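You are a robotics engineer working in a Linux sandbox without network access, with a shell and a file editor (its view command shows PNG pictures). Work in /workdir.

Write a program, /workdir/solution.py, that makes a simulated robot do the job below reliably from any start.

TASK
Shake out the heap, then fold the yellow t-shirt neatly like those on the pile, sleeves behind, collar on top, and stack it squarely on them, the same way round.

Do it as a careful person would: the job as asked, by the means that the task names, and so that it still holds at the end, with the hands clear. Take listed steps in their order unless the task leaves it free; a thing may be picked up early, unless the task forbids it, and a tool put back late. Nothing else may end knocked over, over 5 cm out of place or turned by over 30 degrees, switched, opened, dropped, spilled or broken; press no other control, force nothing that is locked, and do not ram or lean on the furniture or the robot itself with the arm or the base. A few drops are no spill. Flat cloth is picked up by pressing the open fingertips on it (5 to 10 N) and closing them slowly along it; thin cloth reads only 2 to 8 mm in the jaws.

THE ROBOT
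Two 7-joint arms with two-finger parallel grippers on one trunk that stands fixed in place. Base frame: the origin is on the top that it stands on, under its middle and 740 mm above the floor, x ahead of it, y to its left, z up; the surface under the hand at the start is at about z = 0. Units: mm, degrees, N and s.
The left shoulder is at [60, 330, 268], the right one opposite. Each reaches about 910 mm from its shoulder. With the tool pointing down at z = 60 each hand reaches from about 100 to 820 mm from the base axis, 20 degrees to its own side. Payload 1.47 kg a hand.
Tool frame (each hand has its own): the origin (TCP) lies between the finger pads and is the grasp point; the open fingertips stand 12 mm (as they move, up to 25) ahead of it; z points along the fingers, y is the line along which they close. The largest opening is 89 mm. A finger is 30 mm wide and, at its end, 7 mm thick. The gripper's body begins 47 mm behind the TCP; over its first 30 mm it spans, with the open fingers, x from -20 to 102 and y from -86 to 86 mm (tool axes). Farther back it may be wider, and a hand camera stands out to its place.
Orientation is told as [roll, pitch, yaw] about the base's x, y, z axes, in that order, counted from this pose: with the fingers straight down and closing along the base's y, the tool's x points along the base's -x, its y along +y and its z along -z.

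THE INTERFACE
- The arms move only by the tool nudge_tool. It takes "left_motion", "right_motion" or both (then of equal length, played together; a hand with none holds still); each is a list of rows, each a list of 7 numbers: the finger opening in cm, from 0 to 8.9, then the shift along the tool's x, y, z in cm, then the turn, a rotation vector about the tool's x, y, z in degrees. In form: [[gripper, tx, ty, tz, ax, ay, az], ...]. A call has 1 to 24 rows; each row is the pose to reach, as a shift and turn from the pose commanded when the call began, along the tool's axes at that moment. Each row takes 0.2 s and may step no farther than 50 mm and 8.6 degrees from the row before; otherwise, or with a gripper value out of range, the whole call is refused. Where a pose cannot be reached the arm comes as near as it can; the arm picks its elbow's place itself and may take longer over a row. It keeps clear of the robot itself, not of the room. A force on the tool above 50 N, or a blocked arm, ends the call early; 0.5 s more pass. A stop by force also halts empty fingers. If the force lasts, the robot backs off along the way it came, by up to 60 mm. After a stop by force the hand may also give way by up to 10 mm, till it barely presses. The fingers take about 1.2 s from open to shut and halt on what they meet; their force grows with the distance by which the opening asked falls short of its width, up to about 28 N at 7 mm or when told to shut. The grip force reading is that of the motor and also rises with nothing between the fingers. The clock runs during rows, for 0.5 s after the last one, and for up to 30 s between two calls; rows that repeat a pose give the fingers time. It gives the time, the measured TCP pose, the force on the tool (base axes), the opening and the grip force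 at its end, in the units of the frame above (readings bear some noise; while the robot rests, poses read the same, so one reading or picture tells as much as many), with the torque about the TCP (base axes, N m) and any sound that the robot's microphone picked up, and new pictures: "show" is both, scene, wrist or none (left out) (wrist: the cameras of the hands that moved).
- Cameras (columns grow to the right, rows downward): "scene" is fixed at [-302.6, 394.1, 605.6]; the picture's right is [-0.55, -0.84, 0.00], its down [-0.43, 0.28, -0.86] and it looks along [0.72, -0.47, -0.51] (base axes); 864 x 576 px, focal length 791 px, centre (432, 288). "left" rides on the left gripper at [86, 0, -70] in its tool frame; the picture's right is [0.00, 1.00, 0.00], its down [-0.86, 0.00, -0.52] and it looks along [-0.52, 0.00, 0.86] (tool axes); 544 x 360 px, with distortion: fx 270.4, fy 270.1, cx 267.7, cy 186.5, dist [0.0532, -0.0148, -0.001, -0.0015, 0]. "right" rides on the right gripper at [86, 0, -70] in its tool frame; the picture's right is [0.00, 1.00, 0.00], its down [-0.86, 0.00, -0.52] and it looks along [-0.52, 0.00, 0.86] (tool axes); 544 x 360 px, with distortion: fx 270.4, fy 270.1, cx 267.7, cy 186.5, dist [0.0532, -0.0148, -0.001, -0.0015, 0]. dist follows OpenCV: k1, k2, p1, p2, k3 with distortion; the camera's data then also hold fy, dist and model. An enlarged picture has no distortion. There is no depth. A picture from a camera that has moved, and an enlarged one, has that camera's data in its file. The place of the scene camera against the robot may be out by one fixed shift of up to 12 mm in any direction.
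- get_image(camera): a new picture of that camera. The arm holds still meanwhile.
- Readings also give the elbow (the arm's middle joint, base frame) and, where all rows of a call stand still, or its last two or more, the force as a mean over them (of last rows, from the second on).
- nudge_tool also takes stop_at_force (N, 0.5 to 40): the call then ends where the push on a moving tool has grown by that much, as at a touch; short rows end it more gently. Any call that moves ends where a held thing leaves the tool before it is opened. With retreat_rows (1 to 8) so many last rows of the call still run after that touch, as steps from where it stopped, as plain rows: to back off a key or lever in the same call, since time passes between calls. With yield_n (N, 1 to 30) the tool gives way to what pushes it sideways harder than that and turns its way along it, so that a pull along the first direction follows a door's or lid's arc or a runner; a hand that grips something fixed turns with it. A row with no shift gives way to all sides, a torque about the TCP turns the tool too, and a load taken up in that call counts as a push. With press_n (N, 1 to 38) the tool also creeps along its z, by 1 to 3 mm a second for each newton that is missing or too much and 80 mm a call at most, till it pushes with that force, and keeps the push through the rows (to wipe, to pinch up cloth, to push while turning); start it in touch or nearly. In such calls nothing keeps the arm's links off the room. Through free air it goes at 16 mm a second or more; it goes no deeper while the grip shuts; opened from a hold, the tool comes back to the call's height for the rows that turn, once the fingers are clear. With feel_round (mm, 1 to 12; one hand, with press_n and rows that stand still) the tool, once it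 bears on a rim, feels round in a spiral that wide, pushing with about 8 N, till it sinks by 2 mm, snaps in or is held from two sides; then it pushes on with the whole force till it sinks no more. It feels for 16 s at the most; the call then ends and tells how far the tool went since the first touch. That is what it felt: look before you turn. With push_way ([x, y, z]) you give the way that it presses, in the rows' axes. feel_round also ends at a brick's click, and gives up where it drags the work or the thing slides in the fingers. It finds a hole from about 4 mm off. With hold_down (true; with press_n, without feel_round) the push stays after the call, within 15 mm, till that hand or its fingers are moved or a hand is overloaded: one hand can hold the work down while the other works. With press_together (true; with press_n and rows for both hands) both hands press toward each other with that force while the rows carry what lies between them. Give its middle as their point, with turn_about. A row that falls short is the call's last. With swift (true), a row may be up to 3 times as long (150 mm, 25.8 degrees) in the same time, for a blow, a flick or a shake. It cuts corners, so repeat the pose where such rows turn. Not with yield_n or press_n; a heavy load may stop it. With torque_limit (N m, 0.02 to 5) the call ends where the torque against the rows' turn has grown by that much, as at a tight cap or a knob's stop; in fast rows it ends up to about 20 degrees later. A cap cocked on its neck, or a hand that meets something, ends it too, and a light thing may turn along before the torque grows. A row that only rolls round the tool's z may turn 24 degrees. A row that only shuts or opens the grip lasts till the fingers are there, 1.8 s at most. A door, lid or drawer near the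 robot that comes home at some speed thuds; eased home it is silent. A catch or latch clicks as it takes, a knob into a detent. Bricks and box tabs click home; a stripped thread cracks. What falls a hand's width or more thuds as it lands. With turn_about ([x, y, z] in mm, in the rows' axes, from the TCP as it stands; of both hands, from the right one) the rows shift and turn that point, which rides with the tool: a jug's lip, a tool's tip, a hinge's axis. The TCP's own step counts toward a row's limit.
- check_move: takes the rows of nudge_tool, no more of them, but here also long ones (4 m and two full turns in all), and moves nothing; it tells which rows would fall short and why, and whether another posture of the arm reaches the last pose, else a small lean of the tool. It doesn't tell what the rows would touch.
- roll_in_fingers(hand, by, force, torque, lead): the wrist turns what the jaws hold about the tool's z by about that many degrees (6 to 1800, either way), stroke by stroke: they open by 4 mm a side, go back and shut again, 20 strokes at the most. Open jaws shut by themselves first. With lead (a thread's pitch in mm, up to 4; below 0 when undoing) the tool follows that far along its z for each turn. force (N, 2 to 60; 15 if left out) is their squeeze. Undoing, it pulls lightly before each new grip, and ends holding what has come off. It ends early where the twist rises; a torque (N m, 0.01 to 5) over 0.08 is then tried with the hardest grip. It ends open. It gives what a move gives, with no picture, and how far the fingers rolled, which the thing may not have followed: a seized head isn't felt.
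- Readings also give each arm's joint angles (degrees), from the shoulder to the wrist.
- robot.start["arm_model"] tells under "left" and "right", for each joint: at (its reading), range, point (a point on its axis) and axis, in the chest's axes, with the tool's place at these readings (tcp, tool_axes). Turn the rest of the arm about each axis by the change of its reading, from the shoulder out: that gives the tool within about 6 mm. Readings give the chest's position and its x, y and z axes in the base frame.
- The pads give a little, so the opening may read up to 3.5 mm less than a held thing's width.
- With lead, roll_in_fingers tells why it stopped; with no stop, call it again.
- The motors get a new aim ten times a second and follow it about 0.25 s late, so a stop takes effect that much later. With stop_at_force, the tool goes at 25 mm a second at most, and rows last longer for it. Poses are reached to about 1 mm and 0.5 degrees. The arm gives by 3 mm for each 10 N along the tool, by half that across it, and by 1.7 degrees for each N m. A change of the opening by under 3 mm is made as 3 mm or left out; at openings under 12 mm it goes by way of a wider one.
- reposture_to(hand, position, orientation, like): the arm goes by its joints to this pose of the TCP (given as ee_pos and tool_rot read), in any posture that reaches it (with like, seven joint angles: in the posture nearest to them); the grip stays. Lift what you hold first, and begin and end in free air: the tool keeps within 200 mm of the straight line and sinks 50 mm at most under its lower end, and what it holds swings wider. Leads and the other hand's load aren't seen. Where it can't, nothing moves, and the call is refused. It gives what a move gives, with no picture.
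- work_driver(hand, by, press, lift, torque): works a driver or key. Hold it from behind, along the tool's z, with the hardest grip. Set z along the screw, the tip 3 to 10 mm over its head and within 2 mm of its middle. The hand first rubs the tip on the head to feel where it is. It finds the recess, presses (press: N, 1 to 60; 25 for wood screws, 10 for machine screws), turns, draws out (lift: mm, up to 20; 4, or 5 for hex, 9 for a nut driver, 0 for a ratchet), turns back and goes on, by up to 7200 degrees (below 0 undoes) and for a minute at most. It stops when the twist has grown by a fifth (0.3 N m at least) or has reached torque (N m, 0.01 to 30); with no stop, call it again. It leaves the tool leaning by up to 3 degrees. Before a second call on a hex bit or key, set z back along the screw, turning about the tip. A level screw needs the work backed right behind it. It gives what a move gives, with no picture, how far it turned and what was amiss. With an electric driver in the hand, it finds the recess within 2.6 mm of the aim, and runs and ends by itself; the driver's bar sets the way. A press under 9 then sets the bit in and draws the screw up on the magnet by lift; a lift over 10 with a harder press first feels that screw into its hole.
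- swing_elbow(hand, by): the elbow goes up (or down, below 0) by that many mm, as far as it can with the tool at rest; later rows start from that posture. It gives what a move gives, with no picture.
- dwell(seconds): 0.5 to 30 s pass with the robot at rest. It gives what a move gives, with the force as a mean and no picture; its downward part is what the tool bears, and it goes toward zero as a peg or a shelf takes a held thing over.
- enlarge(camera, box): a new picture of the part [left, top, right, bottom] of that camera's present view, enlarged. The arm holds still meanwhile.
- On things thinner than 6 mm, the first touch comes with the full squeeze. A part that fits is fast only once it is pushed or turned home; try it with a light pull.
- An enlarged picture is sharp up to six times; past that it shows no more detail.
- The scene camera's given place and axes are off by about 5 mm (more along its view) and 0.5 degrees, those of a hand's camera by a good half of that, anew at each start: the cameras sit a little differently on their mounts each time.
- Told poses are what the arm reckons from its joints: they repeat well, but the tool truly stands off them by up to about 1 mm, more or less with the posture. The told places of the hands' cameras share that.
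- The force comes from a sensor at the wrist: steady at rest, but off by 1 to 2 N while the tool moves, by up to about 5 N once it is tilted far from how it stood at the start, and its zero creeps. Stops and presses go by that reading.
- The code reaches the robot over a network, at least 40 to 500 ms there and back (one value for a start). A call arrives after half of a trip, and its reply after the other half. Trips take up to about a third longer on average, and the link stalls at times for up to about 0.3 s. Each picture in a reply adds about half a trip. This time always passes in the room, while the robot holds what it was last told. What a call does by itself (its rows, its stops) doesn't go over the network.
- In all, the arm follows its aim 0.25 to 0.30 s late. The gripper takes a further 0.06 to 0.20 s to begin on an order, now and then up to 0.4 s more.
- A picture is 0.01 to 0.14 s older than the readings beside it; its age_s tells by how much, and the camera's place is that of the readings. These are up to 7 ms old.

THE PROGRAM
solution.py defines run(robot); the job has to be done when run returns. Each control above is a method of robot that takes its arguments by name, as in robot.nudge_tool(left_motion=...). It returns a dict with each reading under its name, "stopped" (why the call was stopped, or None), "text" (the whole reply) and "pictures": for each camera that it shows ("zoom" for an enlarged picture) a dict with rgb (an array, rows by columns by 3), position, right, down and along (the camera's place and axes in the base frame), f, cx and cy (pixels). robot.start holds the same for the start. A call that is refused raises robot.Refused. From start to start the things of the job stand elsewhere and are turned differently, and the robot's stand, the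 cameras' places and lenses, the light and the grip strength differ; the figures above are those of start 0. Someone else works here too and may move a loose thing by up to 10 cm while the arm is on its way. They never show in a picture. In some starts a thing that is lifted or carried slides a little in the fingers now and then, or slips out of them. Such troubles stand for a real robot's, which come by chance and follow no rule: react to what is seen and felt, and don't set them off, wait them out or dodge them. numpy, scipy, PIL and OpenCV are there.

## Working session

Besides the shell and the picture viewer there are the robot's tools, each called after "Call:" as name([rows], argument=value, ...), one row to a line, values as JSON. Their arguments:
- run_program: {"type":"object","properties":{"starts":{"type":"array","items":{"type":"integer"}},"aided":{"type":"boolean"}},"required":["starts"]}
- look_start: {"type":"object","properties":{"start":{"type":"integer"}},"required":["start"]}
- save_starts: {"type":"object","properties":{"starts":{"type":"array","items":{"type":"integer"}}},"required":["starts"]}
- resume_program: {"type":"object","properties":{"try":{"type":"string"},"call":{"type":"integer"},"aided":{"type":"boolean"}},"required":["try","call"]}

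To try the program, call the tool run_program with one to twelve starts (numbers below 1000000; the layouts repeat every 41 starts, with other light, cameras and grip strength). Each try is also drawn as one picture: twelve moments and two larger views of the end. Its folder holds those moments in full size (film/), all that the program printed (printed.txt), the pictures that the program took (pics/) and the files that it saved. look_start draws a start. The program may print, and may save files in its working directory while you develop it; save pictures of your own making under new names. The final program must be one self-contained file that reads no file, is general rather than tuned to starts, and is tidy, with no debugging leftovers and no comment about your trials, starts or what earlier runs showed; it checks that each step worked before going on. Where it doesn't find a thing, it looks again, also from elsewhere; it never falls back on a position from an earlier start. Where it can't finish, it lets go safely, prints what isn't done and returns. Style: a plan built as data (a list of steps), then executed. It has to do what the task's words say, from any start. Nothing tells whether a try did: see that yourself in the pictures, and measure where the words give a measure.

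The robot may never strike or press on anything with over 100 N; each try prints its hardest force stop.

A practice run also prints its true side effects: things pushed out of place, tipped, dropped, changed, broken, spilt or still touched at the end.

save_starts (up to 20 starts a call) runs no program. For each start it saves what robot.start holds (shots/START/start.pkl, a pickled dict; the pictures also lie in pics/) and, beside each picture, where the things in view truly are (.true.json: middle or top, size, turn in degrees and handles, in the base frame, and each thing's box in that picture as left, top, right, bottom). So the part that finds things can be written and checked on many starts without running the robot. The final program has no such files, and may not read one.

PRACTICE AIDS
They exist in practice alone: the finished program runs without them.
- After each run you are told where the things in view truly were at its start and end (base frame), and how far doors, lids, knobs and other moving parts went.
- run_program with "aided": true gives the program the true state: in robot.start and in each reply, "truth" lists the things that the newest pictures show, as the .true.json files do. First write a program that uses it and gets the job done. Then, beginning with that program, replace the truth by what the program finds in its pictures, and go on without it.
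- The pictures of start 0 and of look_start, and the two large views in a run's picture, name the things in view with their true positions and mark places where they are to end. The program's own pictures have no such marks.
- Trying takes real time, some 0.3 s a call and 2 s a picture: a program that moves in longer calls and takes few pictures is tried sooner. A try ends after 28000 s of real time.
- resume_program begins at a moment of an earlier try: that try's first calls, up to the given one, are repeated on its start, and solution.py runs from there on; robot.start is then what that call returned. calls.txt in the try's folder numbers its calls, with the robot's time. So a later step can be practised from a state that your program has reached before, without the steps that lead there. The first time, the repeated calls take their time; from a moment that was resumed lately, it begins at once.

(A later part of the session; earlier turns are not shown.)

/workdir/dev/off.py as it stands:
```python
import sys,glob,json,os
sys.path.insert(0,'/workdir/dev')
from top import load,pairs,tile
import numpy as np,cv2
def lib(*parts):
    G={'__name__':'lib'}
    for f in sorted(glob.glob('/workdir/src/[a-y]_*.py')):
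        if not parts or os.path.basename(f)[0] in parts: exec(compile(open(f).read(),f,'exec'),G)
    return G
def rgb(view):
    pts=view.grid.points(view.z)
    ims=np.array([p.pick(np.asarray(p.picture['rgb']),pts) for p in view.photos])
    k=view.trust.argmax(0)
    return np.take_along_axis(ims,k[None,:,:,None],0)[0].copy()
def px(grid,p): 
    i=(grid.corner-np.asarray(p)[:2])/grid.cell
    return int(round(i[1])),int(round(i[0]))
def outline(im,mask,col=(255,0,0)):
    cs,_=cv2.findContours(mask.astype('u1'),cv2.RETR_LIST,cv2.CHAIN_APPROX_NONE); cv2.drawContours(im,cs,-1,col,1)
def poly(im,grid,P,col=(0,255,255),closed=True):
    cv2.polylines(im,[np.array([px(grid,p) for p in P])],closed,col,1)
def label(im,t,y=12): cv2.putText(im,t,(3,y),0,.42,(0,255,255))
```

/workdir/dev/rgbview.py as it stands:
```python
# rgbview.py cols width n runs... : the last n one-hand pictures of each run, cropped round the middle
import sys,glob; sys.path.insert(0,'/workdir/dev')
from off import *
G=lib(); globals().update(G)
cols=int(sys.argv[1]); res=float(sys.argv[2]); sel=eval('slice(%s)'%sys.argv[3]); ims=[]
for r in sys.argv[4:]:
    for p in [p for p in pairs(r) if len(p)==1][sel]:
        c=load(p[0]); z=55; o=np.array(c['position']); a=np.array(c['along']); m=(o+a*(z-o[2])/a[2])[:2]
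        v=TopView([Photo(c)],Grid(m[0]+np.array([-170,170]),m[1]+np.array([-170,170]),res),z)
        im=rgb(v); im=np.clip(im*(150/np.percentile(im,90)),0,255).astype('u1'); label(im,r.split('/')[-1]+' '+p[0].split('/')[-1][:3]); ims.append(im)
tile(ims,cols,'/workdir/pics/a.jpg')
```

Call:
run_program(starts=[41,43,44,46,48,54,63,65,45,50,58,70], aided=true)

```text
start 41: the program ran to its end; ended at 340 s after 142 calls; force stops 0; side effects: none; picture: runs/042_start41/film.png
truly, at the start (base frame, mm): yellow t-shirt middle [227.0, 42.0, 32.0], its own corners (two of the hem, then the upper outer ends) [[223.0, 121.0, 1.0], [232.0, 49.0, 1.0], [129.0, -7.0, 1.0], [304.0, 97.0, 1.0]], the middle of its top edge [205.0, -42.0, 5.0], 20% lying open; folded yellow t-shirt middle [305.0, 506.0, 31.0], turned -88.0 degrees; folded yellow t-shirt middle [315.0, 511.0, 10.0], turned -91.0 degrees
truly, at the end (base frame, mm): yellow t-shirt middle [284.0, 501.0, 55.0], its own corners (two of the hem, then the upper outer ends) [[348.0, 560.0, 47.0], [344.0, 432.0, 49.0], [322.0, 468.0, 51.0], [318.0, 509.0, 61.0]], the middle of its top edge [418.0, 508.0, 43.0], 31% lying open; folded yellow t-shirt middle [312.0, 506.0, 31.0], turned -86.0 degrees

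start 43: the program ran to its end; ended at 365 s after 164 calls; force stops 0; side effects: none; picture: runs/042_start43/film.png
truly, at the start (base frame, mm): yellow t-shirt middle [209.0, 48.0, 32.0], its own corners (two of the hem, then the upper outer ends) [[213.0, -31.0, 1.0], [204.0, 41.0, 1.0], [307.0, 97.0, 1.0], [132.0, -7.0, 1.0]], the middle of its top edge [231.0, 132.0, 5.0], 21% lying open; folded yellow t-shirt middle [351.0, 521.0, 31.0], turned -123.0 degrees; folded yellow t-shirt middle [359.0, 523.0, 10.0], turned -126.0 degrees
truly, at the end (base frame, mm): yellow t-shirt middle [332.0, 545.0, 55.0], its own corners (two of the hem, then the upper outer ends) [[415.0, 550.0, 49.0], [358.0, 472.0, 48.0], [336.0, 496.0, 55.0], [364.0, 552.0, 47.0]], the middle of its top edge [451.0, 485.0, 43.0], 31% lying open; folded yellow t-shirt middle [351.0, 523.0, 31.0], turned -122.0 degrees

start 44: the program ran to its end; ended at 317 s after 142 calls; force stops 0; side effects: none; picture: runs/042_start44/film.png
truly, at the start (base frame, mm): yellow t-shirt middle [227.0, 42.0, 32.0], its own corners (two of the hem, then the upper outer ends) [[223.0, 121.0, 1.0], [232.0, 49.0, 1.0], [129.0, -7.0, 1.0], [304.0, 97.0, 1.0]], the middle of its top edge [205.0, -42.0, 5.0], 20% lying open; folded yellow t-shirt middle [350.0, 562.0, 31.0], turned -105.0 degrees
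truly, at the end (base frame, mm): yellow t-shirt middle [341.0, 574.0, 57.0], its own corners (two of the hem, then the upper outer ends) [[412.0, 599.0, 52.0], [386.0, 510.0, 58.0], [404.0, 554.0, 58.0], [346.0, 577.0, 61.0]], the middle of its top edge [471.0, 562.0, 43.0], 30% lying open; folded yellow t-shirt middle [362.0, 561.0, 31.0], turned -102.0 degrees

start 46: the program ran to its end; ended at 389 s after 164 calls; force stops 0; side effects: none; picture: runs/042_start46/film.png
truly, at the start (base frame, mm): yellow t-shirt middle [209.0, 48.0, 32.0], its own corners (two of the hem, then the upper outer ends) [[213.0, -31.0, 1.0], [204.0, 41.0, 1.0], [307.0, 97.0, 1.0], [132.0, -7.0, 1.0]], the middle of its top edge [231.0, 132.0, 5.0], 21% lying open; folded yellow t-shirt middle [358.0, 573.0, 31.0], turned -56.0 degrees; folded yellow t-shirt middle [363.0, 578.0, 10.0], turned -59.0 degrees
truly, at the end (base frame, mm): yellow t-shirt middle [317.0, 541.0, 57.0], its own corners (two of the hem, then the upper outer ends) [[362.0, 642.0, 43.0], [401.0, 542.0, 48.0], [360.0, 499.0, 60.0], [321.0, 544.0, 64.0]], the middle of its top edge [421.0, 605.0, 43.0], 28% lying open; folded yellow t-shirt middle [340.0, 557.0, 31.0], turned -59.0 degrees

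start 48: the program ran to its end; ended at 458 s after 168 calls; force stops 0; side effects: none; picture: runs/042_start48/film.png
truly, at the start (base frame, mm): yellow t-shirt middle [209.0, 48.0, 32.0], its own corners (two of the hem, then the upper outer ends) [[213.0, -31.0, 1.0], [204.0, 41.0, 1.0], [307.0, 97.0, 1.0], [132.0, -7.0, 1.0]], the middle of its top edge [231.0, 132.0, 5.0], 21% lying open; folded yellow t-shirt middle [279.0, 479.0, 31.0], turned -108.0 degrees; folded yellow t-shirt middle [289.0, 481.0, 10.0], turned -111.0 degrees
truly, at the end (base frame, mm): yellow t-shirt middle [242.0, 490.0, 55.0], its own corners (two of the hem, then the upper outer ends) [[323.0, 515.0, 47.0], [288.0, 420.0, 48.0], [255.0, 443.0, 56.0], [255.0, 512.0, 55.0]], the middle of its top edge [366.0, 460.0, 43.0], 29% lying open; folded yellow t-shirt middle [275.0, 474.0, 31.0], turned -108.0 degrees

start 54: the program ran to its end; ended at 344 s after 144 calls; force stops 0; side effects: none; picture: runs/042_start54/film.png
truly, at the start (base frame, mm): yellow t-shirt middle [227.0, 42.0, 32.0], its own corners (two of the hem, then the upper outer ends) [[223.0, 121.0, 1.0], [232.0, 49.0, 1.0], [129.0, -7.0, 1.0], [304.0, 97.0, 1.0]], the middle of its top edge [205.0, -42.0, 5.0], 20% lying open; folded yellow t-shirt middle [341.0, 509.0, 31.0], turned -112.0 degrees
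truly, at the end (base frame, mm): yellow t-shirt middle [335.0, 515.0, 57.0], its own corners (two of the hem, then the upper outer ends) [[417.0, 545.0, 44.0], [386.0, 455.0, 49.0], [330.0, 473.0, 58.0], [330.0, 540.0, 53.0]], the middle of its top edge [461.0, 469.0, 43.0], 30% lying open; folded yellow t-shirt middle [359.0, 503.0, 31.0], turned -109.0 degrees; folded yellow t-shirt middle [360.0, 502.0, 10.0], turned -110.0 degrees

start 63: the program ran to its end; ended at 365 s after 146 calls; force stops 0; side effects: none; picture: runs/042_start63/film.png
truly, at the start (base frame, mm): yellow t-shirt middle [227.0, 42.0, 32.0], its own corners (two of the hem, then the upper outer ends) [[223.0, 121.0, 1.0], [232.0, 49.0, 1.0], [129.0, -7.0, 1.0], [304.0, 97.0, 1.0]], the middle of its top edge [205.0, -42.0, 5.0], 20% lying open; folded yellow t-shirt middle [348.0, 547.0, 31.0], turned -114.0 degrees; folded yellow t-shirt middle [357.0, 552.0, 10.0], turned -117.0 degrees
truly, at the end (base frame, mm): yellow t-shirt middle [348.0, 548.0, 56.0], its own corners (two of the hem, then the upper outer ends) [[421.0, 573.0, 51.0], [383.0, 466.0, 50.0], [369.0, 518.0, 54.0], [372.0, 554.0, 55.0]], the middle of its top edge [470.0, 497.0, 38.0], 32% lying open

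start 65: the program ran to its end; ended at 342 s after 151 calls; force stops 0; side effects: none; picture: runs/042_start65/film.png
truly, at the start (base frame, mm): yellow t-shirt middle [209.0, 48.0, 32.0], its own corners (two of the hem, then the upper outer ends) [[213.0, -31.0, 1.0], [204.0, 41.0, 1.0], [307.0, 98.0, 1.0], [132.0, -7.0, 1.0]], the middle of its top edge [231.0, 132.0, 5.0], 21% lying open; folded yellow t-shirt middle [302.0, 549.0, 31.0], turned -76.0 degrees; folded yellow t-shirt middle [312.0, 561.0, 10.0], turned -79.0 degrees
truly, at the end (base frame, mm): yellow t-shirt middle [252.0, 535.0, 53.0], its own corners (two of the hem, then the upper outer ends) [[321.0, 616.0, 45.0], [334.0, 509.0, 44.0], [274.0, 509.0, 68.0], [259.0, 576.0, 57.0]], the middle of its top edge [369.0, 563.0, 43.0], 27% lying open; folded yellow t-shirt middle [305.0, 552.0, 31.0], turned -72.0 degrees; folded yellow t-shirt middle [313.0, 554.0, 10.0], turned -74.0 degrees

start 45: the program ran to its end; ended at 273 s after 116 calls; force stops 0; side effects: none; picture: runs/042_start45/film.png
truly, at the start (base frame, mm): yellow t-shirt middle [223.0, 8.0, 32.0], its own corners (two of the hem, then the upper outer ends) [[227.0, -71.0, 1.0], [218.0, 1.0, 1.0], [321.0, 57.0, 1.0], [146.0, -47.0, 1.0]], the middle of its top edge [245.0, 92.0, 5.0], 20% lying open
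truly, at the end (base frame, mm): yellow t-shirt middle [168.0, -537.0, 55.0], its own corners (two of the hem, then the upper outer ends) [[91.0, -589.0, 44.0], [99.0, -511.0, 49.0], [148.0, -501.0, 59.0], [142.0, -567.0, 54.0]], the middle of its top edge [49.0, -559.0, 43.0], 29% lying open; folded yellow t-shirt middle [154.0, -544.0, 31.0], turned 98.0 degrees; folded yellow t-shirt middle [147.0, -550.0, 10.0], turned 96.0 degrees

start 50: the program ran to its end; ended at 363 s after 153 calls; force stops 0; side effects: none; picture: runs/042_start50/film.png
truly, at the start (base frame, mm): yellow t-shirt middle [241.0, 2.0, 32.0], its own corners (two of the hem, then the upper outer ends) [[237.0, 81.0, 1.0], [246.0, 9.0, 1.0], [143.0, -47.0, 1.0], [318.0, 57.0, 1.0]], the middle of its top edge [219.0, -82.0, 5.0], 21% lying open
truly, at the end (base frame, mm): yellow t-shirt middle [120.0, -574.0, 54.0], its own corners (two of the hem, then the upper outer ends) [[43.0, -595.0, 52.0], [72.0, -528.0, 58.0], [105.0, -541.0, 59.0], [81.0, -579.0, 55.0]], the middle of its top edge [2.0, -543.0, 43.0], 30% lying open; folded yellow t-shirt middle [113.0, -576.0, 31.0], turned 77.0 degrees; folded yellow t-shirt middle [109.0, -570.0, 10.0], turned 76.0 degrees

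start 58: the program ran to its end; ended at 396 s after 155 calls; force stops 0; side effects: none; picture: runs/042_start58/film.png
truly, at the start (base frame, mm): yellow t-shirt middle [241.0, -48.0, 32.0], its own corners (two of the hem, then the upper outer ends) [[237.0, 31.0, 1.0], [246.0, -41.0, 1.0], [143.0, -97.0, 1.0], [318.0, 7.0, 1.0]], the middle of its top edge [219.0, -132.0, 5.0], 21% lying open
truly, at the end (base frame, mm): yellow t-shirt middle [196.0, -506.0, 56.0], its own corners (two of the hem, then the upper outer ends) [[133.0, -559.0, 51.0], [139.0, -463.0, 48.0], [163.0, -490.0, 58.0], [169.0, -545.0, 59.0]], the middle of its top edge [69.0, -516.0, 43.0], 30% lying open; folded yellow t-shirt middle [177.0, -507.0, 31.0], turned 94.0 degrees; folded yellow t-shirt middle [171.0, -509.0, 10.0], turned 93.0 degrees

start 70: the program ran to its end; ended at 277 s after 118 calls; force stops 0; side effects: none; picture: runs/042_start70/film.png
truly, at the start (base frame, mm): yellow t-shirt middle [223.0, 8.0, 32.0], its own corners (two of the hem, then the upper outer ends) [[227.0, -71.0, 1.0], [218.0, 1.0, 1.0], [321.0, 57.0, 1.0], [146.0, -47.0, 1.0]], the middle of its top edge [245.0, 92.0, 5.0], 20% lying open
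truly, at the end (base frame, mm): yellow t-shirt middle [100.0, -583.0, 55.0], its own corners (two of the hem, then the upper outer ends) [[19.0, -622.0, 52.0], [59.0, -518.0, 54.0], [72.0, -534.0, 60.0], [48.0, -603.0, 53.0]], the middle of its top edge [-20.0, -561.0, 32.0], 32% lying open; folded yellow t-shirt middle [98.0, -585.0, 31.0], turned 77.0 degrees; folded yellow t-shirt middle [94.0, -577.0, 10.0], turned 76.0 degrees
```

```bash
cd /workdir; grep -hE 'VARIANT' runs/042_*/log.txt | tr '\n' ' '; echo; grep -E 'PRINT|FAILED|HARDEST' runs/042_*/log.txt | cut -c1-200; python dev/ends.py runs/042_*; python dev/rgbview.py 4 0.8 " -1,None" runs/042_*
```

```text
VARIANT 14 VARIANT 14 VARIANT 22 VARIANT 22 VARIANT 22 VARIANT 14 VARIANT 14 VARIANT 22 VARIANT 22 VARIANT 14 VARIANT 22 VARIANT 14 
042_start41 packet [219.2, 17.5] -3.7 220.6 182.4
   stack collar end [[228, 123], [29, 147]] fold end [[259, 300], [50, 325]] neck [254, 219] z2 top 55.0 low [-10, -2] -3
   push  collar end [[-90, -83], [-104, 87]] fold end [[120, -92], [127, 88]] neck [-106, 5] z43 top 78.0 low [-10, -1] 0
042_start43 packet [217.6, -9.5] 1.2 223.2 173.6
   stack collar end [[-85, -102], [-116, 69]] fold end [[125, -79], [118, 88]] neck [-107, -16] z43 top 78.0 low [-6, -1] -3
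   push  collar end [[-83, -105], [-110, 66]] fold end [[129, -89], [123, 77]] neck [-105, -21] z43 top 78.0 low [1, -2] -1
042_start44 packet [213.3, -3.9] 0.3 216.2 184.4
   stack collar end [[-88, -93], [-114, 72]] fold end [[118, -86], [113, 96]] neck [-105, -18] z43 top 84.0 low [-11, -2] -4
   push  collar end [[-89, -99], [-113, 67]] fold end [[119, -94], [115, 89]] neck [-106, -24] z43 top 83.0 low [-9, 6] -1
042_start45 packet [200.8, -9.8] -2.7 192.9 171.7
   stack collar end [[-205, 137], [-39, 138]] fold end [[-224, 306], [-54, 315]] neck [-144, 238] z38 top 55.0 low [-7, 3] -2
   push  collar end [[-93, -92], [-103, 83]] fold end [[110, -84], [117, 91]] neck [-106, 0] z43 top 76.0 low [-8, -5] -2
042_start46 packet [210.1, -4.1] 1.7 212.6 175.9
   stack collar end [[53, 159], [241, 162]] fold end [[260, 328], [56, 335]] neck [257, 249] z2 top 57.0 low [-10, -1] -3
   push  collar end [[-87, -78], [-95, 81]] fold end [[118, -87], [125, 84]] neck [-94, 1] z43 top 81.0 low [-3, 4] -1
042_start48 packet [216.2, -5.4] -1.0 216.6 177.8
   stack collar end [[-101, -72], [-97, 76]] fold end [[126, -86], [128, 88]] neck [-94, -16] z43 top 76.0 low [-4, -3] 357
   push  collar end [[-99, -70], [-91, 77]] fold end [[128, -92], [136, 80]] neck [-91, -15] z43 top 75.0 low [-3, 2] -1
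042_start50 packet [195.9, -1.5] 1.5 192.2 174.0
   stack collar end [[-98, -97], [-108, 84]] fold end [[111, -84], [114, 91]] neck [-111, 9] z43 top 74.0 low [-8, 5] -3
   push  collar end [[-101, -99], [-112, 82]] fold end [[108, -84], [110, 90]] neck [-116, 7] z43 top 74.0 low [-5, 5] -1
042_start54 packet [214.8, -2.9] 2.9 221.5 182.5
   stack collar end [[53, 154], [248, 157]] fold end [[258, 325], [54, 339]] neck [263, 246] z2 top 59.0 low [-5, -2] 356
   push  collar end [[-95, -88], [-104, 80]] fold end [[120, -98], [112, 93]] neck [-108, -1] z43 top 82.0 low [-1, 1] -1
042_start58 packet [191.8, 4.9] -0.1 193.5 173.7
   stack collar end [[-97, -87], [-101, 82]] fold end [[120, -88], [126, 88]] neck [-105, -1] z43 top 80.0 low [-7, 3] -2
   push  collar end [[-101, -88], [-103, 82]] fold end [[119, -88], [122, 85]] neck [-108, -1] z43 top 80.0 low [-6, -2] -1
042_start63 packet [217.2, -1.9] -0.3 220.8 185.6
   stack collar end [[254, 147], [54, 150]] fold end [[267, 324], [59, 338]] neck [269, 235] z2 top 56.0 low [-5, -3] -3
   push  collar end [[-109, -102], [-106, 97]] fold end [[114, -96], [114, 87]] neck [-119, -2] z38 top 77.0 low [-1, -2] 0
042_start65 packet [210.9, -4.1] 2.4 218.0 175.2
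   stack collar end [[-69, -73], [-53, 105]] fold end [[144, -81], [140, 89]] neck [-69, 16] z43 top 82.0 low [-9, -2] -3
   push  collar end [[-64, -80], [-47, 98]] fold end [[148, -89], [147, 80]] neck [-64, 9] z43 top 80.0 low [-8, 1] -2
042_start70 packet [188.5, -0.6] -6.7 203.3 181.6
   stack collar end [[-97, -113], [-116, 89]] fold end [[105, -91], [107, 97]] neck [-119, -3] z38 top 76.0 low [-10, 4] -2
   push  collar end [[-99, -113], [-119, 90]] fold end [[103, -90], [105, 96]] neck [-120, -3] z32 top 76.0 low [-6, 7] -1
```

View /workdir/pics/a.jpg

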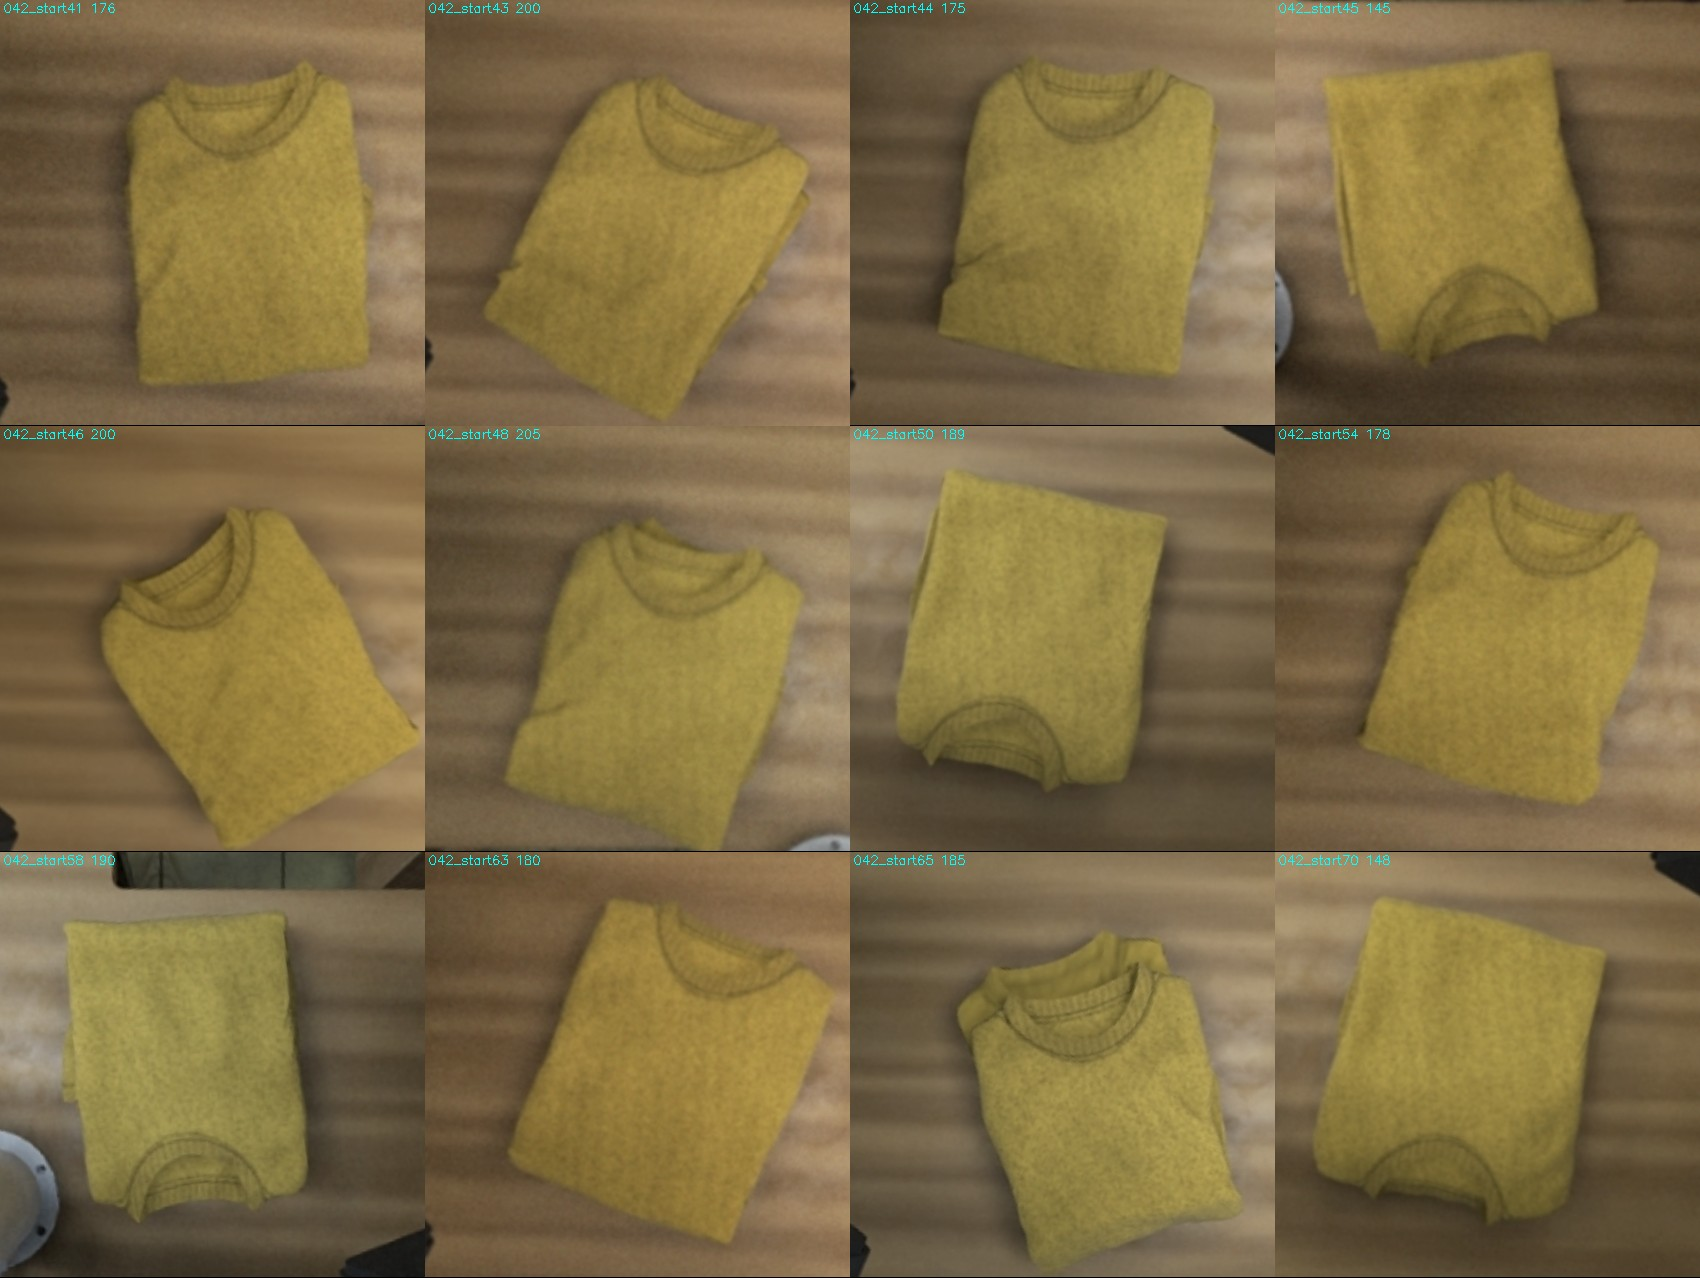

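```bash
cd /workdir; for s in 65 48 41 63; do echo "== $s"; awk '/===== push the pile near/{f=1} /CHECK stack/{f=0} f' runs/042_start$s/log.txt | grep -vE 'check|rooms|swing room' | cut -c1-250 | tail -26 | grep -vE 'repos|swift|show'; done; grep -h LAYROOMS runs/042_*/log.txt | tr '\n' ' '; grep -h CENTRED runs/042_*/log.txt | tr '\n' ' '
```

```text
== 65
BLOCK [210.9, -4.1] 2.4 218.0 175.2
PACKET True 218.0 175.2 94.6
CHECK push the pile near ok
===== stack the shirt
    truth [[205.0, 47.0, 36.0], [176.0, -57.0, 47.0], [220.0, -38.0, 11.0], [222.0, 29.0, 11.0]] box [[120.0, 80.0, 5.0], [119.0, -97.0, 8.0], [329.0, -88.0, 14.0], [317.0, 89.0, 7.0]] neck [112.0, -8.0, 2.0] open 0.3 top 50.0
LOOK [216.5, -4.4] 35980
BLOCK [211.1, -4.0] 2.1 218.3 174.1
PACKET True 218.3 174.1 94.7
VARIANT 22
#132 [1862s t=294.2] nudge   | l [325, 64, 42] [-45, -4, -86] F[0.0, 0.6, 0.5] w49.6 e223 j27,28,3,117,25,74,106 | r [331, -65, 42] [45, -5, 90] F[-0.2, -0.3, -0.2] w50.0 e230 j26,30,4,114,23,77,105
#133 [1869s t=295.6] nudge   | l [291, 64, 42] [-45, -5, -86] F[0.2, 0.3, 0.5] w50.0 e206 j28,24,5,124,28,71,106 | r [296, -66, 41] [45, -5, 90] F[-0.1, -0.6, -0.3] w50.0 e212 j27,26,5,122,24,73,105
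#134 [1887s t=297.9] nudge   | l [291, 64, 42] [-45, -5, -86] F[0.1, -0.4, 0.7] w8.0 e206 j28,24,5,124,28,71,106 | r [296, -66, 41] [45, -5, 90] F[-0.1, 0.0, -0.4] w8.8 e212 j27,26,5,122,24,73,105
#135 [1914s t=301.1] nudge   | l [296, 67, 321] [-18, -5, -87] F[-0.1, -1.5, -0.6] w8.0 e30 j32,-16,4,118,16,90,127 | r [300, -67, 321] [18, -5, 91] F[0.0, 2.5, -0.6] w8.4 e33 j29,-15,8,117,16,91,123
#136 [1940s t=305.0] nudge   | l [499, 323, 290] [0, -5, -86] F[-0.3, -1.7, 0.3] w7.6 e71 j15,-8,-16,116,3,72,92 | r [501, 188, 290] [-14, -4, 94] F[-0.3, 3.1, -0.7] w8.0 e200 j43,33,14,66,-17,70,144
#137 [1969s t=308.9] nudge   | l [273, 309, 92] [-17, -4, -86] F[0.9, -3.0, 1.8] w8.0 e-9 j14,-24,-14,163,0,58,96 | r [276, 173, 92] [-1, -5, 94] F[0.0, 3.3, 2.8] w8.0 e154 j48,23,20,114,-9,40,159
#138 [1988s t=312.1] nudge   | l [248, 307, 198] [-32, -3, -85] F[-0.3, 0.9, 0.2] w36.4 e-19 j16,-26,-14,146,1,91,98 | r [244, 169, 187] [0, -5, 93] F[-0.2, 0.2, -0.3] w36.0 e117 j48,12,22,111,-3,54,158
BLOCK [337.1, 240.5] 181.6 242.8 178.1
    piles [([359.0, 249.0, 31.0], -177.0), ([368.0, 251.0, 10.0], -180.0)]
    truth [[395.0, 299.0, 44.0], [380.0, 196.0, 44.0], [323.0, 208.0, 68.0], [326.0, 277.0, 59.0]] box [[211.0, 322.0, 52.0], [224.0, 153.0, 52.0], [417.0, 147.0, 42.0], [424.0, 326.0, 49.0]] neck [429.0, 237.0, 43.0] open 0.3 top 82.0
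STACK [337.1, 240.5] -178.4 242.8 178.1 over 30.1
== 48
BLOCK [216.2, -5.4] -1.0 216.6 177.8
PACKET True 216.6 177.8 95.5
CHECK push the pile near ok
===== stack the shirt
    truth [[193.0, 39.0, 45.0], [194.0, -35.0, 48.0], [209.0, -39.0, 10.0], [236.0, 19.0, 12.0]] box [[127.0, 90.0, 5.0], [116.0, -88.0, 5.0], [324.0, -90.0, 23.0], [323.0, 87.0, 21.0]] neck [114.0, 1.0, 2.0] open 0.3 top 52.0
LOOK [219.3, -5.4] 36565
BLOCK [217.0, -4.5] -1.2 218.0 176.4
PACKET True 218.0 176.4 95.1
VARIANT 14
#138 [1980s t=369.1] nudge   | l [330, 59, 42] [-45, -5, -89] F[0.3, -0.7, 0.7] w49.5 e226 j29,30,2,114,25,77,105 | r [334, -72, 42] [45, -5, 87] F[0.7, -0.5, 0.8] w49.9 e226 j27,29,2,116,25,76,105
#139 [1986s t=370.9] nudge   | l [294, 60, 41] [-45, -4, -89] F[0.2, -0.7, 0.5] w49.5 e208 j31,26,3,122,26,73,105 | r [300, -72, 42] [45, -4, 87] F[0.7, -0.6, 1.0] w49.9 e208 j28,25,3,123,26,73,105
#140 [2002s t=373.6] nudge   | l [295, 59, 41] [-45, -4, -89] F[0.0, -0.8, 0.9] w7.9 e208 j31,26,3,122,26,73,105 | r [300, -72, 42] [45, -4, 87] F[0.6, -0.4, 1.0] w6.8 e209 j28,25,3,123,26,73,105
#141 [2024s t=377.3] nudge   | l [304, 63, 321] [-18, -5, -91] F[0.2, -2.4, -0.1] w7.7 e40 j32,-14,5,116,16,90,124 | r [301, -75, 320] [18, -5, 88] F[0.2, 2.1, 0.3] w6.8 e28 j30,-17,6,118,16,90,124
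#142 [2046s t=381.5] nudge   | l [478, 318, 277] [0, -5, -88] F[0.2, -2.8, -0.4] w7.7 e51 j14,-12,-14,122,2,70,92 | r [481, 177, 276] [-6, -5, 93] F[-0.2, 3.0, 0.1] w6.4 e204 j41,33,15,66,-10,74,143
#143 [2070s t=385.5] nudge   | l [272, 306, 84] [-15, -4, -87] F[1.4, -1.2, 6.5] w7.7 e-14 j16,-26,-16,165,-1,54,96 | r [271, 170, 83] [0, -5, 92] F[0.6, 1.6, 2.4] w6.8 e152 j49,23,18,115,-8,39,160
#144 [2091s t=389.2] nudge   | l [246, 306, 191] [-32, -3, -87] F[0.2, -0.7, 0.5] w36.3 e-17 j16,-26,-14,147,1,90,97 | r [239, 167, 180] [0, -5, 93] F[-0.1, 0.2, 0.2] w35.6 e114 j49,11,21,113,-2,52,159
BLOCK [341.6, 246.3] 185.4 235.4 182.0
    piles [([359.0, 248.0, 31.0], -178.0), ([363.0, 251.0, 10.0], 179.0)]
    truth [[392.0, 302.0, 47.0], [395.0, 201.0, 48.0], [356.0, 210.0, 57.0], [331.0, 274.0, 55.0]] box [[230.0, 330.0, 64.0], [234.0, 156.0, 53.0], [459.0, 175.0, 47.0], [457.0, 323.0, 43.0]] neck [452.0, 267.0, 43.0] open 0.3 top 76.0
STACK [341.6, 246.3] -174.6 235.4 182.0 over 20.2
== 41
BLOCK [219.2, 17.5] -3.7 220.6 182.4
PACKET True 220.6 182.4 94.9
CHECK push the pile near ok
===== stack the shirt
    truth [[215.0, 57.0, 40.0], [183.0, -32.0, 55.0], [220.0, -9.0, 18.0], [208.0, 29.0, 10.0]] box [[113.0, -64.0, 8.0], [323.0, -78.0, 6.0], [335.0, 101.0, 17.0], [135.0, 114.0, 7.0]] neck [114.0, 17.0, 2.0] open 0.3 top 55.0
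LOOK [222.3, 17.0] 38196
BLOCK [219.3, 17.5] -3.8 220.5 182.4
PACKET True 220.5 182.4 95.0
VARIANT 14
#124 [1589s t=289.7] nudge   | l [338, 78, 42] [-45, -4, -92] F[0.4, 0.1, 0.0] w50.0 e231 j27,30,2,113,21,78,103 | r [331, -59, 41] [45, -5, 84] F[0.2, -0.5, 1.6] w50.0 e226 j26,29,3,116,27,75,107
#125 [1596s t=291.4] nudge   | l [303, 81, 42] [-45, -4, -92] F[0.7, 0.1, 0.2] w50.0 e212 j28,26,3,121,23,74,103 | r [296, -56, 42] [45, -5, 84] F[0.4, -0.4, 1.2] w50.0 e208 j28,24,4,123,29,71,107
#126 [1615s t=293.8] nudge   | l [304, 81, 42] [-45, -4, -92] F[0.2, 0.1, 0.3] w7.6 e212 j28,26,3,121,23,74,103 | r [297, -56, 42] [45, -5, 84] F[0.2, -0.3, 1.5] w8.0 e208 j28,24,4,123,29,71,107
#127 [1647s t=297.3] nudge   | l [310, 85, 320] [-18, -5, -93] F[-0.2, -1.7, -0.5] w7.6 e35 j29,-15,5,117,15,92,119 | r [301, -60, 321] [18, -5, 86] F[0.3, 1.6, 0.2] w7.6 e33 j30,-15,7,117,17,89,128
#128 [1692s t=302.2] nudge   | l [476, 327, 276] [0, -5, -86] F[0.0, -1.0, -0.3] w7.1 e50 j15,-13,-16,122,2,70,93 | r [482, 183, 275] [-7, -5, 94] F[0.2, 0.9, -0.1] w7.6 e206 j41,34,16,65,-12,74,142
#129 [1730s t=306.0] nudge   | l [268, 313, 84] [-18, -4, -85] F[0.8, -1.0, 2.9] w7.6 e-7 j14,-24,-15,164,-1,56,95 | r [271, 170, 83] [0, -5, 94] F[0.4, 0.5, 2.4] w7.6 e153 j48,23,19,115,-8,39,159
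#130 [1754s t=310.3] nudge   | l [243, 311, 190] [-32, -3, -85] F[-0.1, 0.3, 0.4] w35.6 e-22 j15,-27,-14,148,1,90,98 | r [239, 168, 180] [0, -5, 94] F[0.0, -0.7, 0.2] w35.6 e116 j49,12,22,113,-3,52,158
BLOCK [347.7, 245.8] 183.8 244.8 181.6
    piles [([356.0, 249.0, 31.0], -177.0), ([366.0, 252.0, 10.0], -180.0)]
    truth [[393.0, 302.0, 49.0], [389.0, 175.0, 50.0], [368.0, 210.0, 51.0], [363.0, 252.0, 61.0]] box [[233.0, 334.0, 60.0], [236.0, 152.0, 52.0], [467.0, 168.0, 45.0], [441.0, 337.0, 44.0]] neck [463.0, 250.0, 43.0] open 0.3 top 79.0
STACK [347.7, 245.8] -176.2 244.8 181.6 over 18.2
== 63
BLOCK [217.2, -1.9] -0.3 220.8 185.6
PACKET True 220.8 185.6 96.4
CHECK push the pile near ok
===== stack the shirt
    truth [[186.0, 42.0, 54.0], [203.0, -39.0, 49.0], [215.0, 6.0, 17.0], [237.0, 16.0, 16.0]] box [[119.0, 88.0, 3.0], [115.0, -90.0, 5.0], [324.0, -93.0, 26.0], [319.0, 95.0, 5.0]] neck [109.0, -1.0, 2.0] open 0.3 top 56.0
LOOK [219.0, -2.5] 39483
BLOCK [216.4, -2.0] 0.3 222.3 185.4
PACKET True 222.3 185.4 95.8
VARIANT 14
#127 [1663s t=311.5] nudge   | l [330, 69, 42] [-45, -5, -88] F[0.0, -0.1, 0.0] w50.0 e227 j26,29,4,116,24,76,105 | r [335, -71, 42] [45, -4, 89] F[0.1, -0.3, 0.2] w50.0 e227 j28,29,1,115,24,77,104
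#128 [1671s t=313.3] nudge   | l [296, 70, 42] [-45, -4, -88] F[0.1, -0.3, -0.2] w50.0 e209 j27,25,4,123,26,72,106 | r [300, -72, 42] [45, -4, 88] F[0.2, 0.0, 0.3] w50.0 e208 j29,25,2,122,26,73,104
#129 [1691s t=315.4] nudge   | l [297, 69, 42] [-45, -4, -88] F[0.1, -0.3, 0.0] w7.5 e210 j27,25,4,123,26,72,106 | r [300, -72, 42] [45, -4, 88] F[-0.2, 0.2, 0.6] w6.8 e209 j29,25,2,122,26,73,104
#130 [1729s t=319.0] nudge   | l [304, 72, 321] [-18, -5, -89] F[-0.4, -2.1, -0.9] w7.1 e33 j28,-15,7,117,16,91,123 | r [305, -76, 321] [18, -5, 90] F[-0.3, 1.6, -0.1] w6.5 e33 j30,-16,5,117,16,90,123
#131 [1760s t=323.2] nudge   | l [483, 328, 276] [0, -5, -87] F[-0.1, -2.0, -0.5] w7.1 e56 j14,-11,-15,121,2,70,92 | r [490, 180, 277] [-8, -4, 94] F[-0.5, 1.1, -0.3] w6.5 e204 j42,34,14,65,-11,73,142
#132 [1793s t=327.2] nudge   | l [276, 313, 84] [-14, -4, -86] F[0.5, -1.7, 1.7] w7.1 e-19 j12,-26,-14,166,-1,53,95 | r [281, 166, 82] [0, -6, 94] F[1.3, 1.1, 3.0] w6.5 e153 j48,23,18,116,-7,38,156
#133 [1818s t=330.7] nudge   | l [252, 311, 189] [-30, -3, -86] F[-0.3, -0.2, -0.3] w35.7 e-21 j14,-27,-13,148,1,88,97 | r [248, 164, 180] [0, -5, 93] F[-0.4, -0.1, 0.0] w36.4 e115 j49,11,20,113,-2,52,157
BLOCK [362.4, 246.0] 183.8 239.1 192.9
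    piles [([365.0, 248.0, 31.0], -177.0), ([370.0, 251.0, 10.0], -180.0)]
    truth [[407.0, 300.0, 52.0], [419.0, 188.0, 51.0], [384.0, 228.0, 54.0], [371.0, 261.0, 55.0]] box [[246.0, 330.0, 63.0], [258.0, 148.0, 57.0], [478.0, 156.0, 41.0], [466.0, 352.0, 47.0]] neck [483.0, 253.0, 39.0] open 0.3 top 77.0
STACK [362.4, 246.0] -176.2 239.1 192.9 over 15.3
LAYROOMS [-10, -10, 14] LAYROOMS [28, 28] LAYROOMS [17, 17] LAYROOMS [33, 33] LAYROOMS [-2, -2, 21] LAYROOMS [25, 25] LAYROOMS [16, 16] LAYROOMS [54, 54] LAYROOMS [-4, -4, 20] LAYROOMS [27, 27] LAYROOMS [17, 17] LAYROOMS [38, 38] LAYROOMS [-5, -5, 19] LAYROOMS [29, 29] LAYROOMS [-1, -1, 23] LAYROOMS [30, 30] LAYROOMS [16, 16] LAYROOMS [59, 59] LAYROOMS [-5, -5, 19] LAYROOMS [28, 28] LAYROOMS [17, 17] LAYROOMS [51, 51] LAYROOMS [4, 4] LAYROOMS [28, 28] LAYROOMS [51, 51] LAYROOMS [28, 28] LAYROOMS [-11, -11, 14] LAYROOMS [27, 27] LAYROOMS [16, 16] LAYROOMS [21, 21] LAYROOMS [-4, -3, 20] LAYROOMS [28, 28] LAYROOMS [40, 40] LAYROOMS [27, 27] LAYROOMS [-2, -2, 22] LAYROOMS [28, 28] LAYROOMS [18, 18] LAYROOMS [44, 44] LAYROOMS [1, 1] LAYROOMS [29, 29] LAYROOMS [18, 18] LAYROOMS [57, 57] LAYROOMS [-4, -4, 20] LAYROOMS [29, 29] CENTRED -1.6 CENTRED -8.0 CENTRED -4.0 CENTRED 0.8 CENTRED -1.6 CENTRED -3.2 CENTRED 1.6 CENTRED -1.6 CENTRED -3.2 CENTRED -1.6 CENTRED -3.2 CENTRED 0.8 CENTRED -4.8 CENTRED -1.6 CENTRED 0.0 CENTRED -5.6 CENTRED -1.6 CENTRED 0.8 CENTRED -1.6 CENTRED -4.8 CENTRED -3.2 CENTRED -0.8 CENTRED 1.6 CENTRED -2.4 
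```

```bash
cd /workdir; python dev/skew.py runs/042_*
```

```text
042_start41  fit  -2.7 neck [111.  17.] -> [114.  17.] w ['7.1', '7.6'] | block  -3.8 sides  -3.1  -4.3 fold  -2.3 axis  -1.5 len 221 | pile: fold   2.1 axis   1.2  u -107.. 122
042_start43  fit   1.6 neck [106. -13.] -> [111. -11.] w ['5.8', '5.1'] | block   0.8 sides  -0.1   1.6 fold   3.3 axis   1.5 len 223 | pile: fold  -2.5 axis  -5.3  u -107.. 121
042_start44  fit   0.9 neck [104.  -6.] -> [108.  -5.] w ['4.0', '6.8'] | block   0.6 sides   0.6   0.0 fold   1.1 axis   0.5 len 216 | pile: fold  -1.6 axis  -5.9  u -105.. 116
042_start45  fit  -1.6 neck [496. -14.] -> [194.   7.] w ['4.1', '4.1'] | block  -2.8 sides  -1.3  -4.4 fold  -0.6 axis -12.0 len 193 | pile: fold  -2.5 axis   0.3  u -104.. 116
042_start46  fit   0.7 neck [108. -12.] -> [114. -12.] w ['5.3', '5.9'] | block   1.7 sides   1.8   1.9 fold  -1.5 axis   3.5 len 217 | pile: fold   1.3 axis  -0.2  u  -93.. 121
042_start48  fit   0.3 neck [108.   1.] -> [114.   1.] w ['5.3', '3.5'] | block  -1.1 sides  -1.5  -0.2 fold   2.5 axis  -0.7 len 219 | pile: fold   0.7 axis  -4.2  u  -94.. 127
042_start50  fit   1.2 neck [501.   6.] -> [182.   4.] w ['4.0', '4.0'] | block   2.0 sides   3.4   0.6 fold   0.8 axis  -3.6 len 193 | pile: fold  -1.2 axis  -1.4  u -111.. 113
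042_start54  fit   1.6 neck [106. -10.] -> [111. -11.] w ['3.2', '6.9'] | block   2.8 sides   4.0   1.5 fold   3.3 axis   2.7 len 222 | pile: fold  -3.0 axis  -1.4  u -107.. 113
042_start58  fit   0.8 neck [501.  10.] -> [174.   8.] w ['3.9', '3.9'] | block  -0.1 sides  -0.5   0.3 fold   0.8 axis  -2.0 len 193 | pile: fold  -1.9 axis   0.2  u -105.. 123
042_start63  fit  -0.4 neck [104.  -1.] -> [109.  -1.] w ['6.1', '6.5'] | block   0.1 sides   0.3   0.0 fold   0.5 axis   0.5 len 221 | pile: fold  -0.8 axis  -0.5  u -118.. 113
042_start65  fit   1.9 neck [107. -10.] -> [112.  -8.] w ['6.4', '5.2'] | block   2.2 sides   2.7   1.7 fold   3.1 axis   2.3 len 218 | pile: fold  -1.4 axis   3.1  u  -69.. 142
042_start70  fit  -5.9 neck [488. -34.] -> [169.   6.] w ['4.8', '4.1'] | block  -6.7 sides  -4.8  -8.5 fold  -6.8 axis  -9.8 len 204 | pile: fold  -0.5 axis   1.6  u -119.. 106
```

View /workdir/pics/a.jpg

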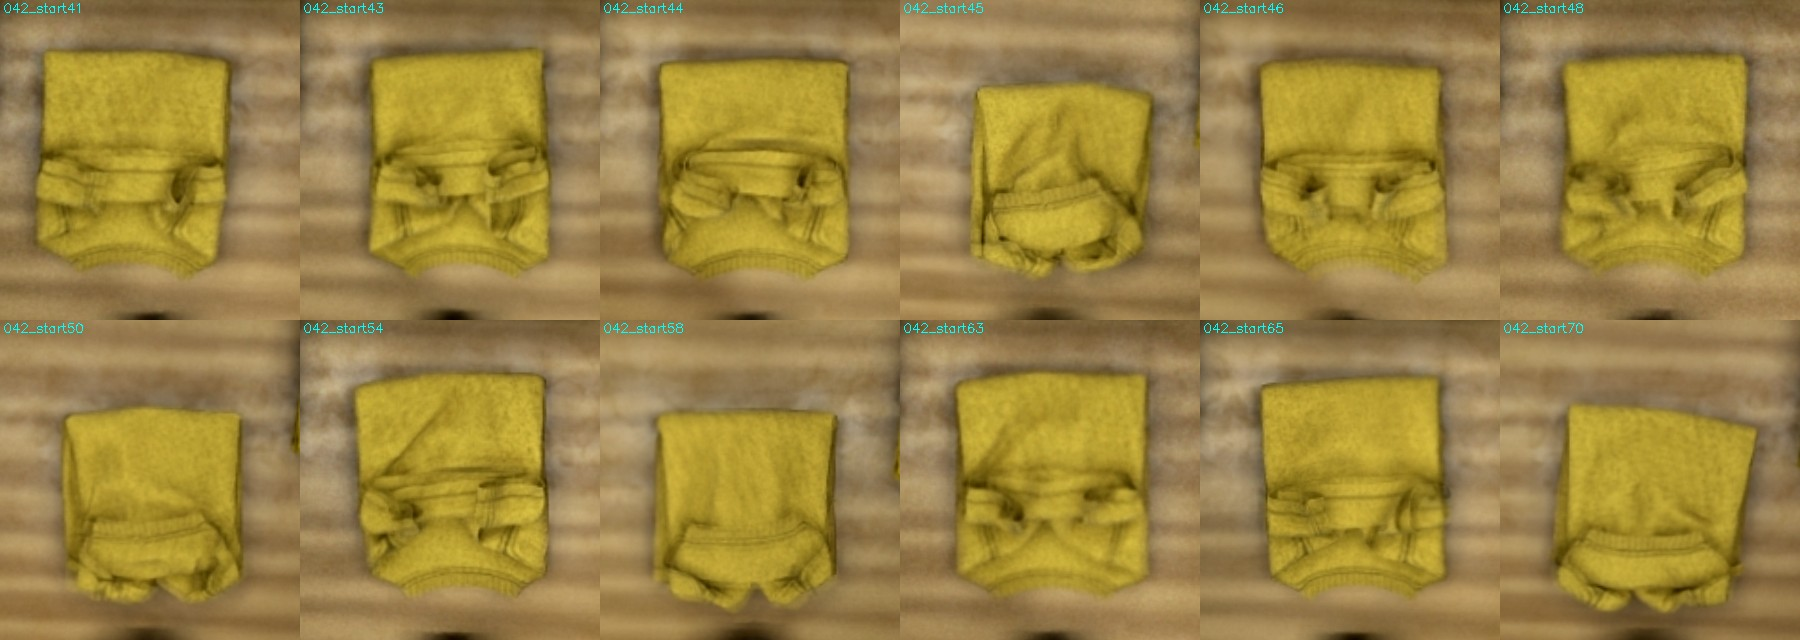

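```bash
cd /workdir; WIN=20,600,-330,330 python dev/stage.py 7 2.4 "shake|spread" " 2,30" runs/041_start9; grep -E '=====|LOOK' runs/041_start9/log.txt | sed -n '30,100p' | tr '\n' ' ' | sed 's/=====/\n/g'
```

```text
LOOK [192.2, -27.1] 43137 LOOK [193.0, -26.8] 42770 
 spread the shirt LOOK [189.2, -22.7] 47160 LOOK [190.3, -22.2] 46570 
 shake out the heap LOOK [189.5, -22.8] 47074 LOOK [406.9, 8.8] 69968 
 spread the shirt LOOK [279.1, -2.9] 137500 LOOK [279.2, -2.5] 135536 
 shake out the heap LOOK [279.0, -2.7] 137554 LOOK [279.3, -2.7] 135446 
 spread the shirt LOOK [272.3, -12.7] 140373 LOOK [272.3, -12.6] 138362 
 spread the shirt LOOK [267.5, -4.8] 141710 LOOK [267.9, -4.5] 139673 
 shake out the heap LOOK [267.7, -4.8] 141786 LOOK [384.5, 12.4] 90668 LOOK [383.8, 12.2] 89262 
 shake out the heap LOOK [384.9, 12.6] 90551 LOOK [322.7, 10.9] 116417 LOOK [322.3, 10.8] 114788 
 shake out the heap LOOK [322.6, 11.0] 116530 LOOK [363.3, -31.3] 91465 
 spread the shirt LOOK [288.1, -8.4] 134120 
 turn it face down LOOK [297.0, -49.9] 87088 LOOK [364.6, -8.1] 105250 LOOK [283.7, 0.9] 136555 
 fold one side in LOOK [283.8, 36.2] 104852 
 fold the other side in LOOK [281.0, -2.5] 73354 
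 fold it in half LOOK [189.6, -3.5] 31509 LOOK [187.0, -3.9] 32533 
 push the pile near 
 stack the shirt LOOK [189.5, -3.7] 31468 LOOK [187.1, -4.0] 32499 
 push the pile back 
```

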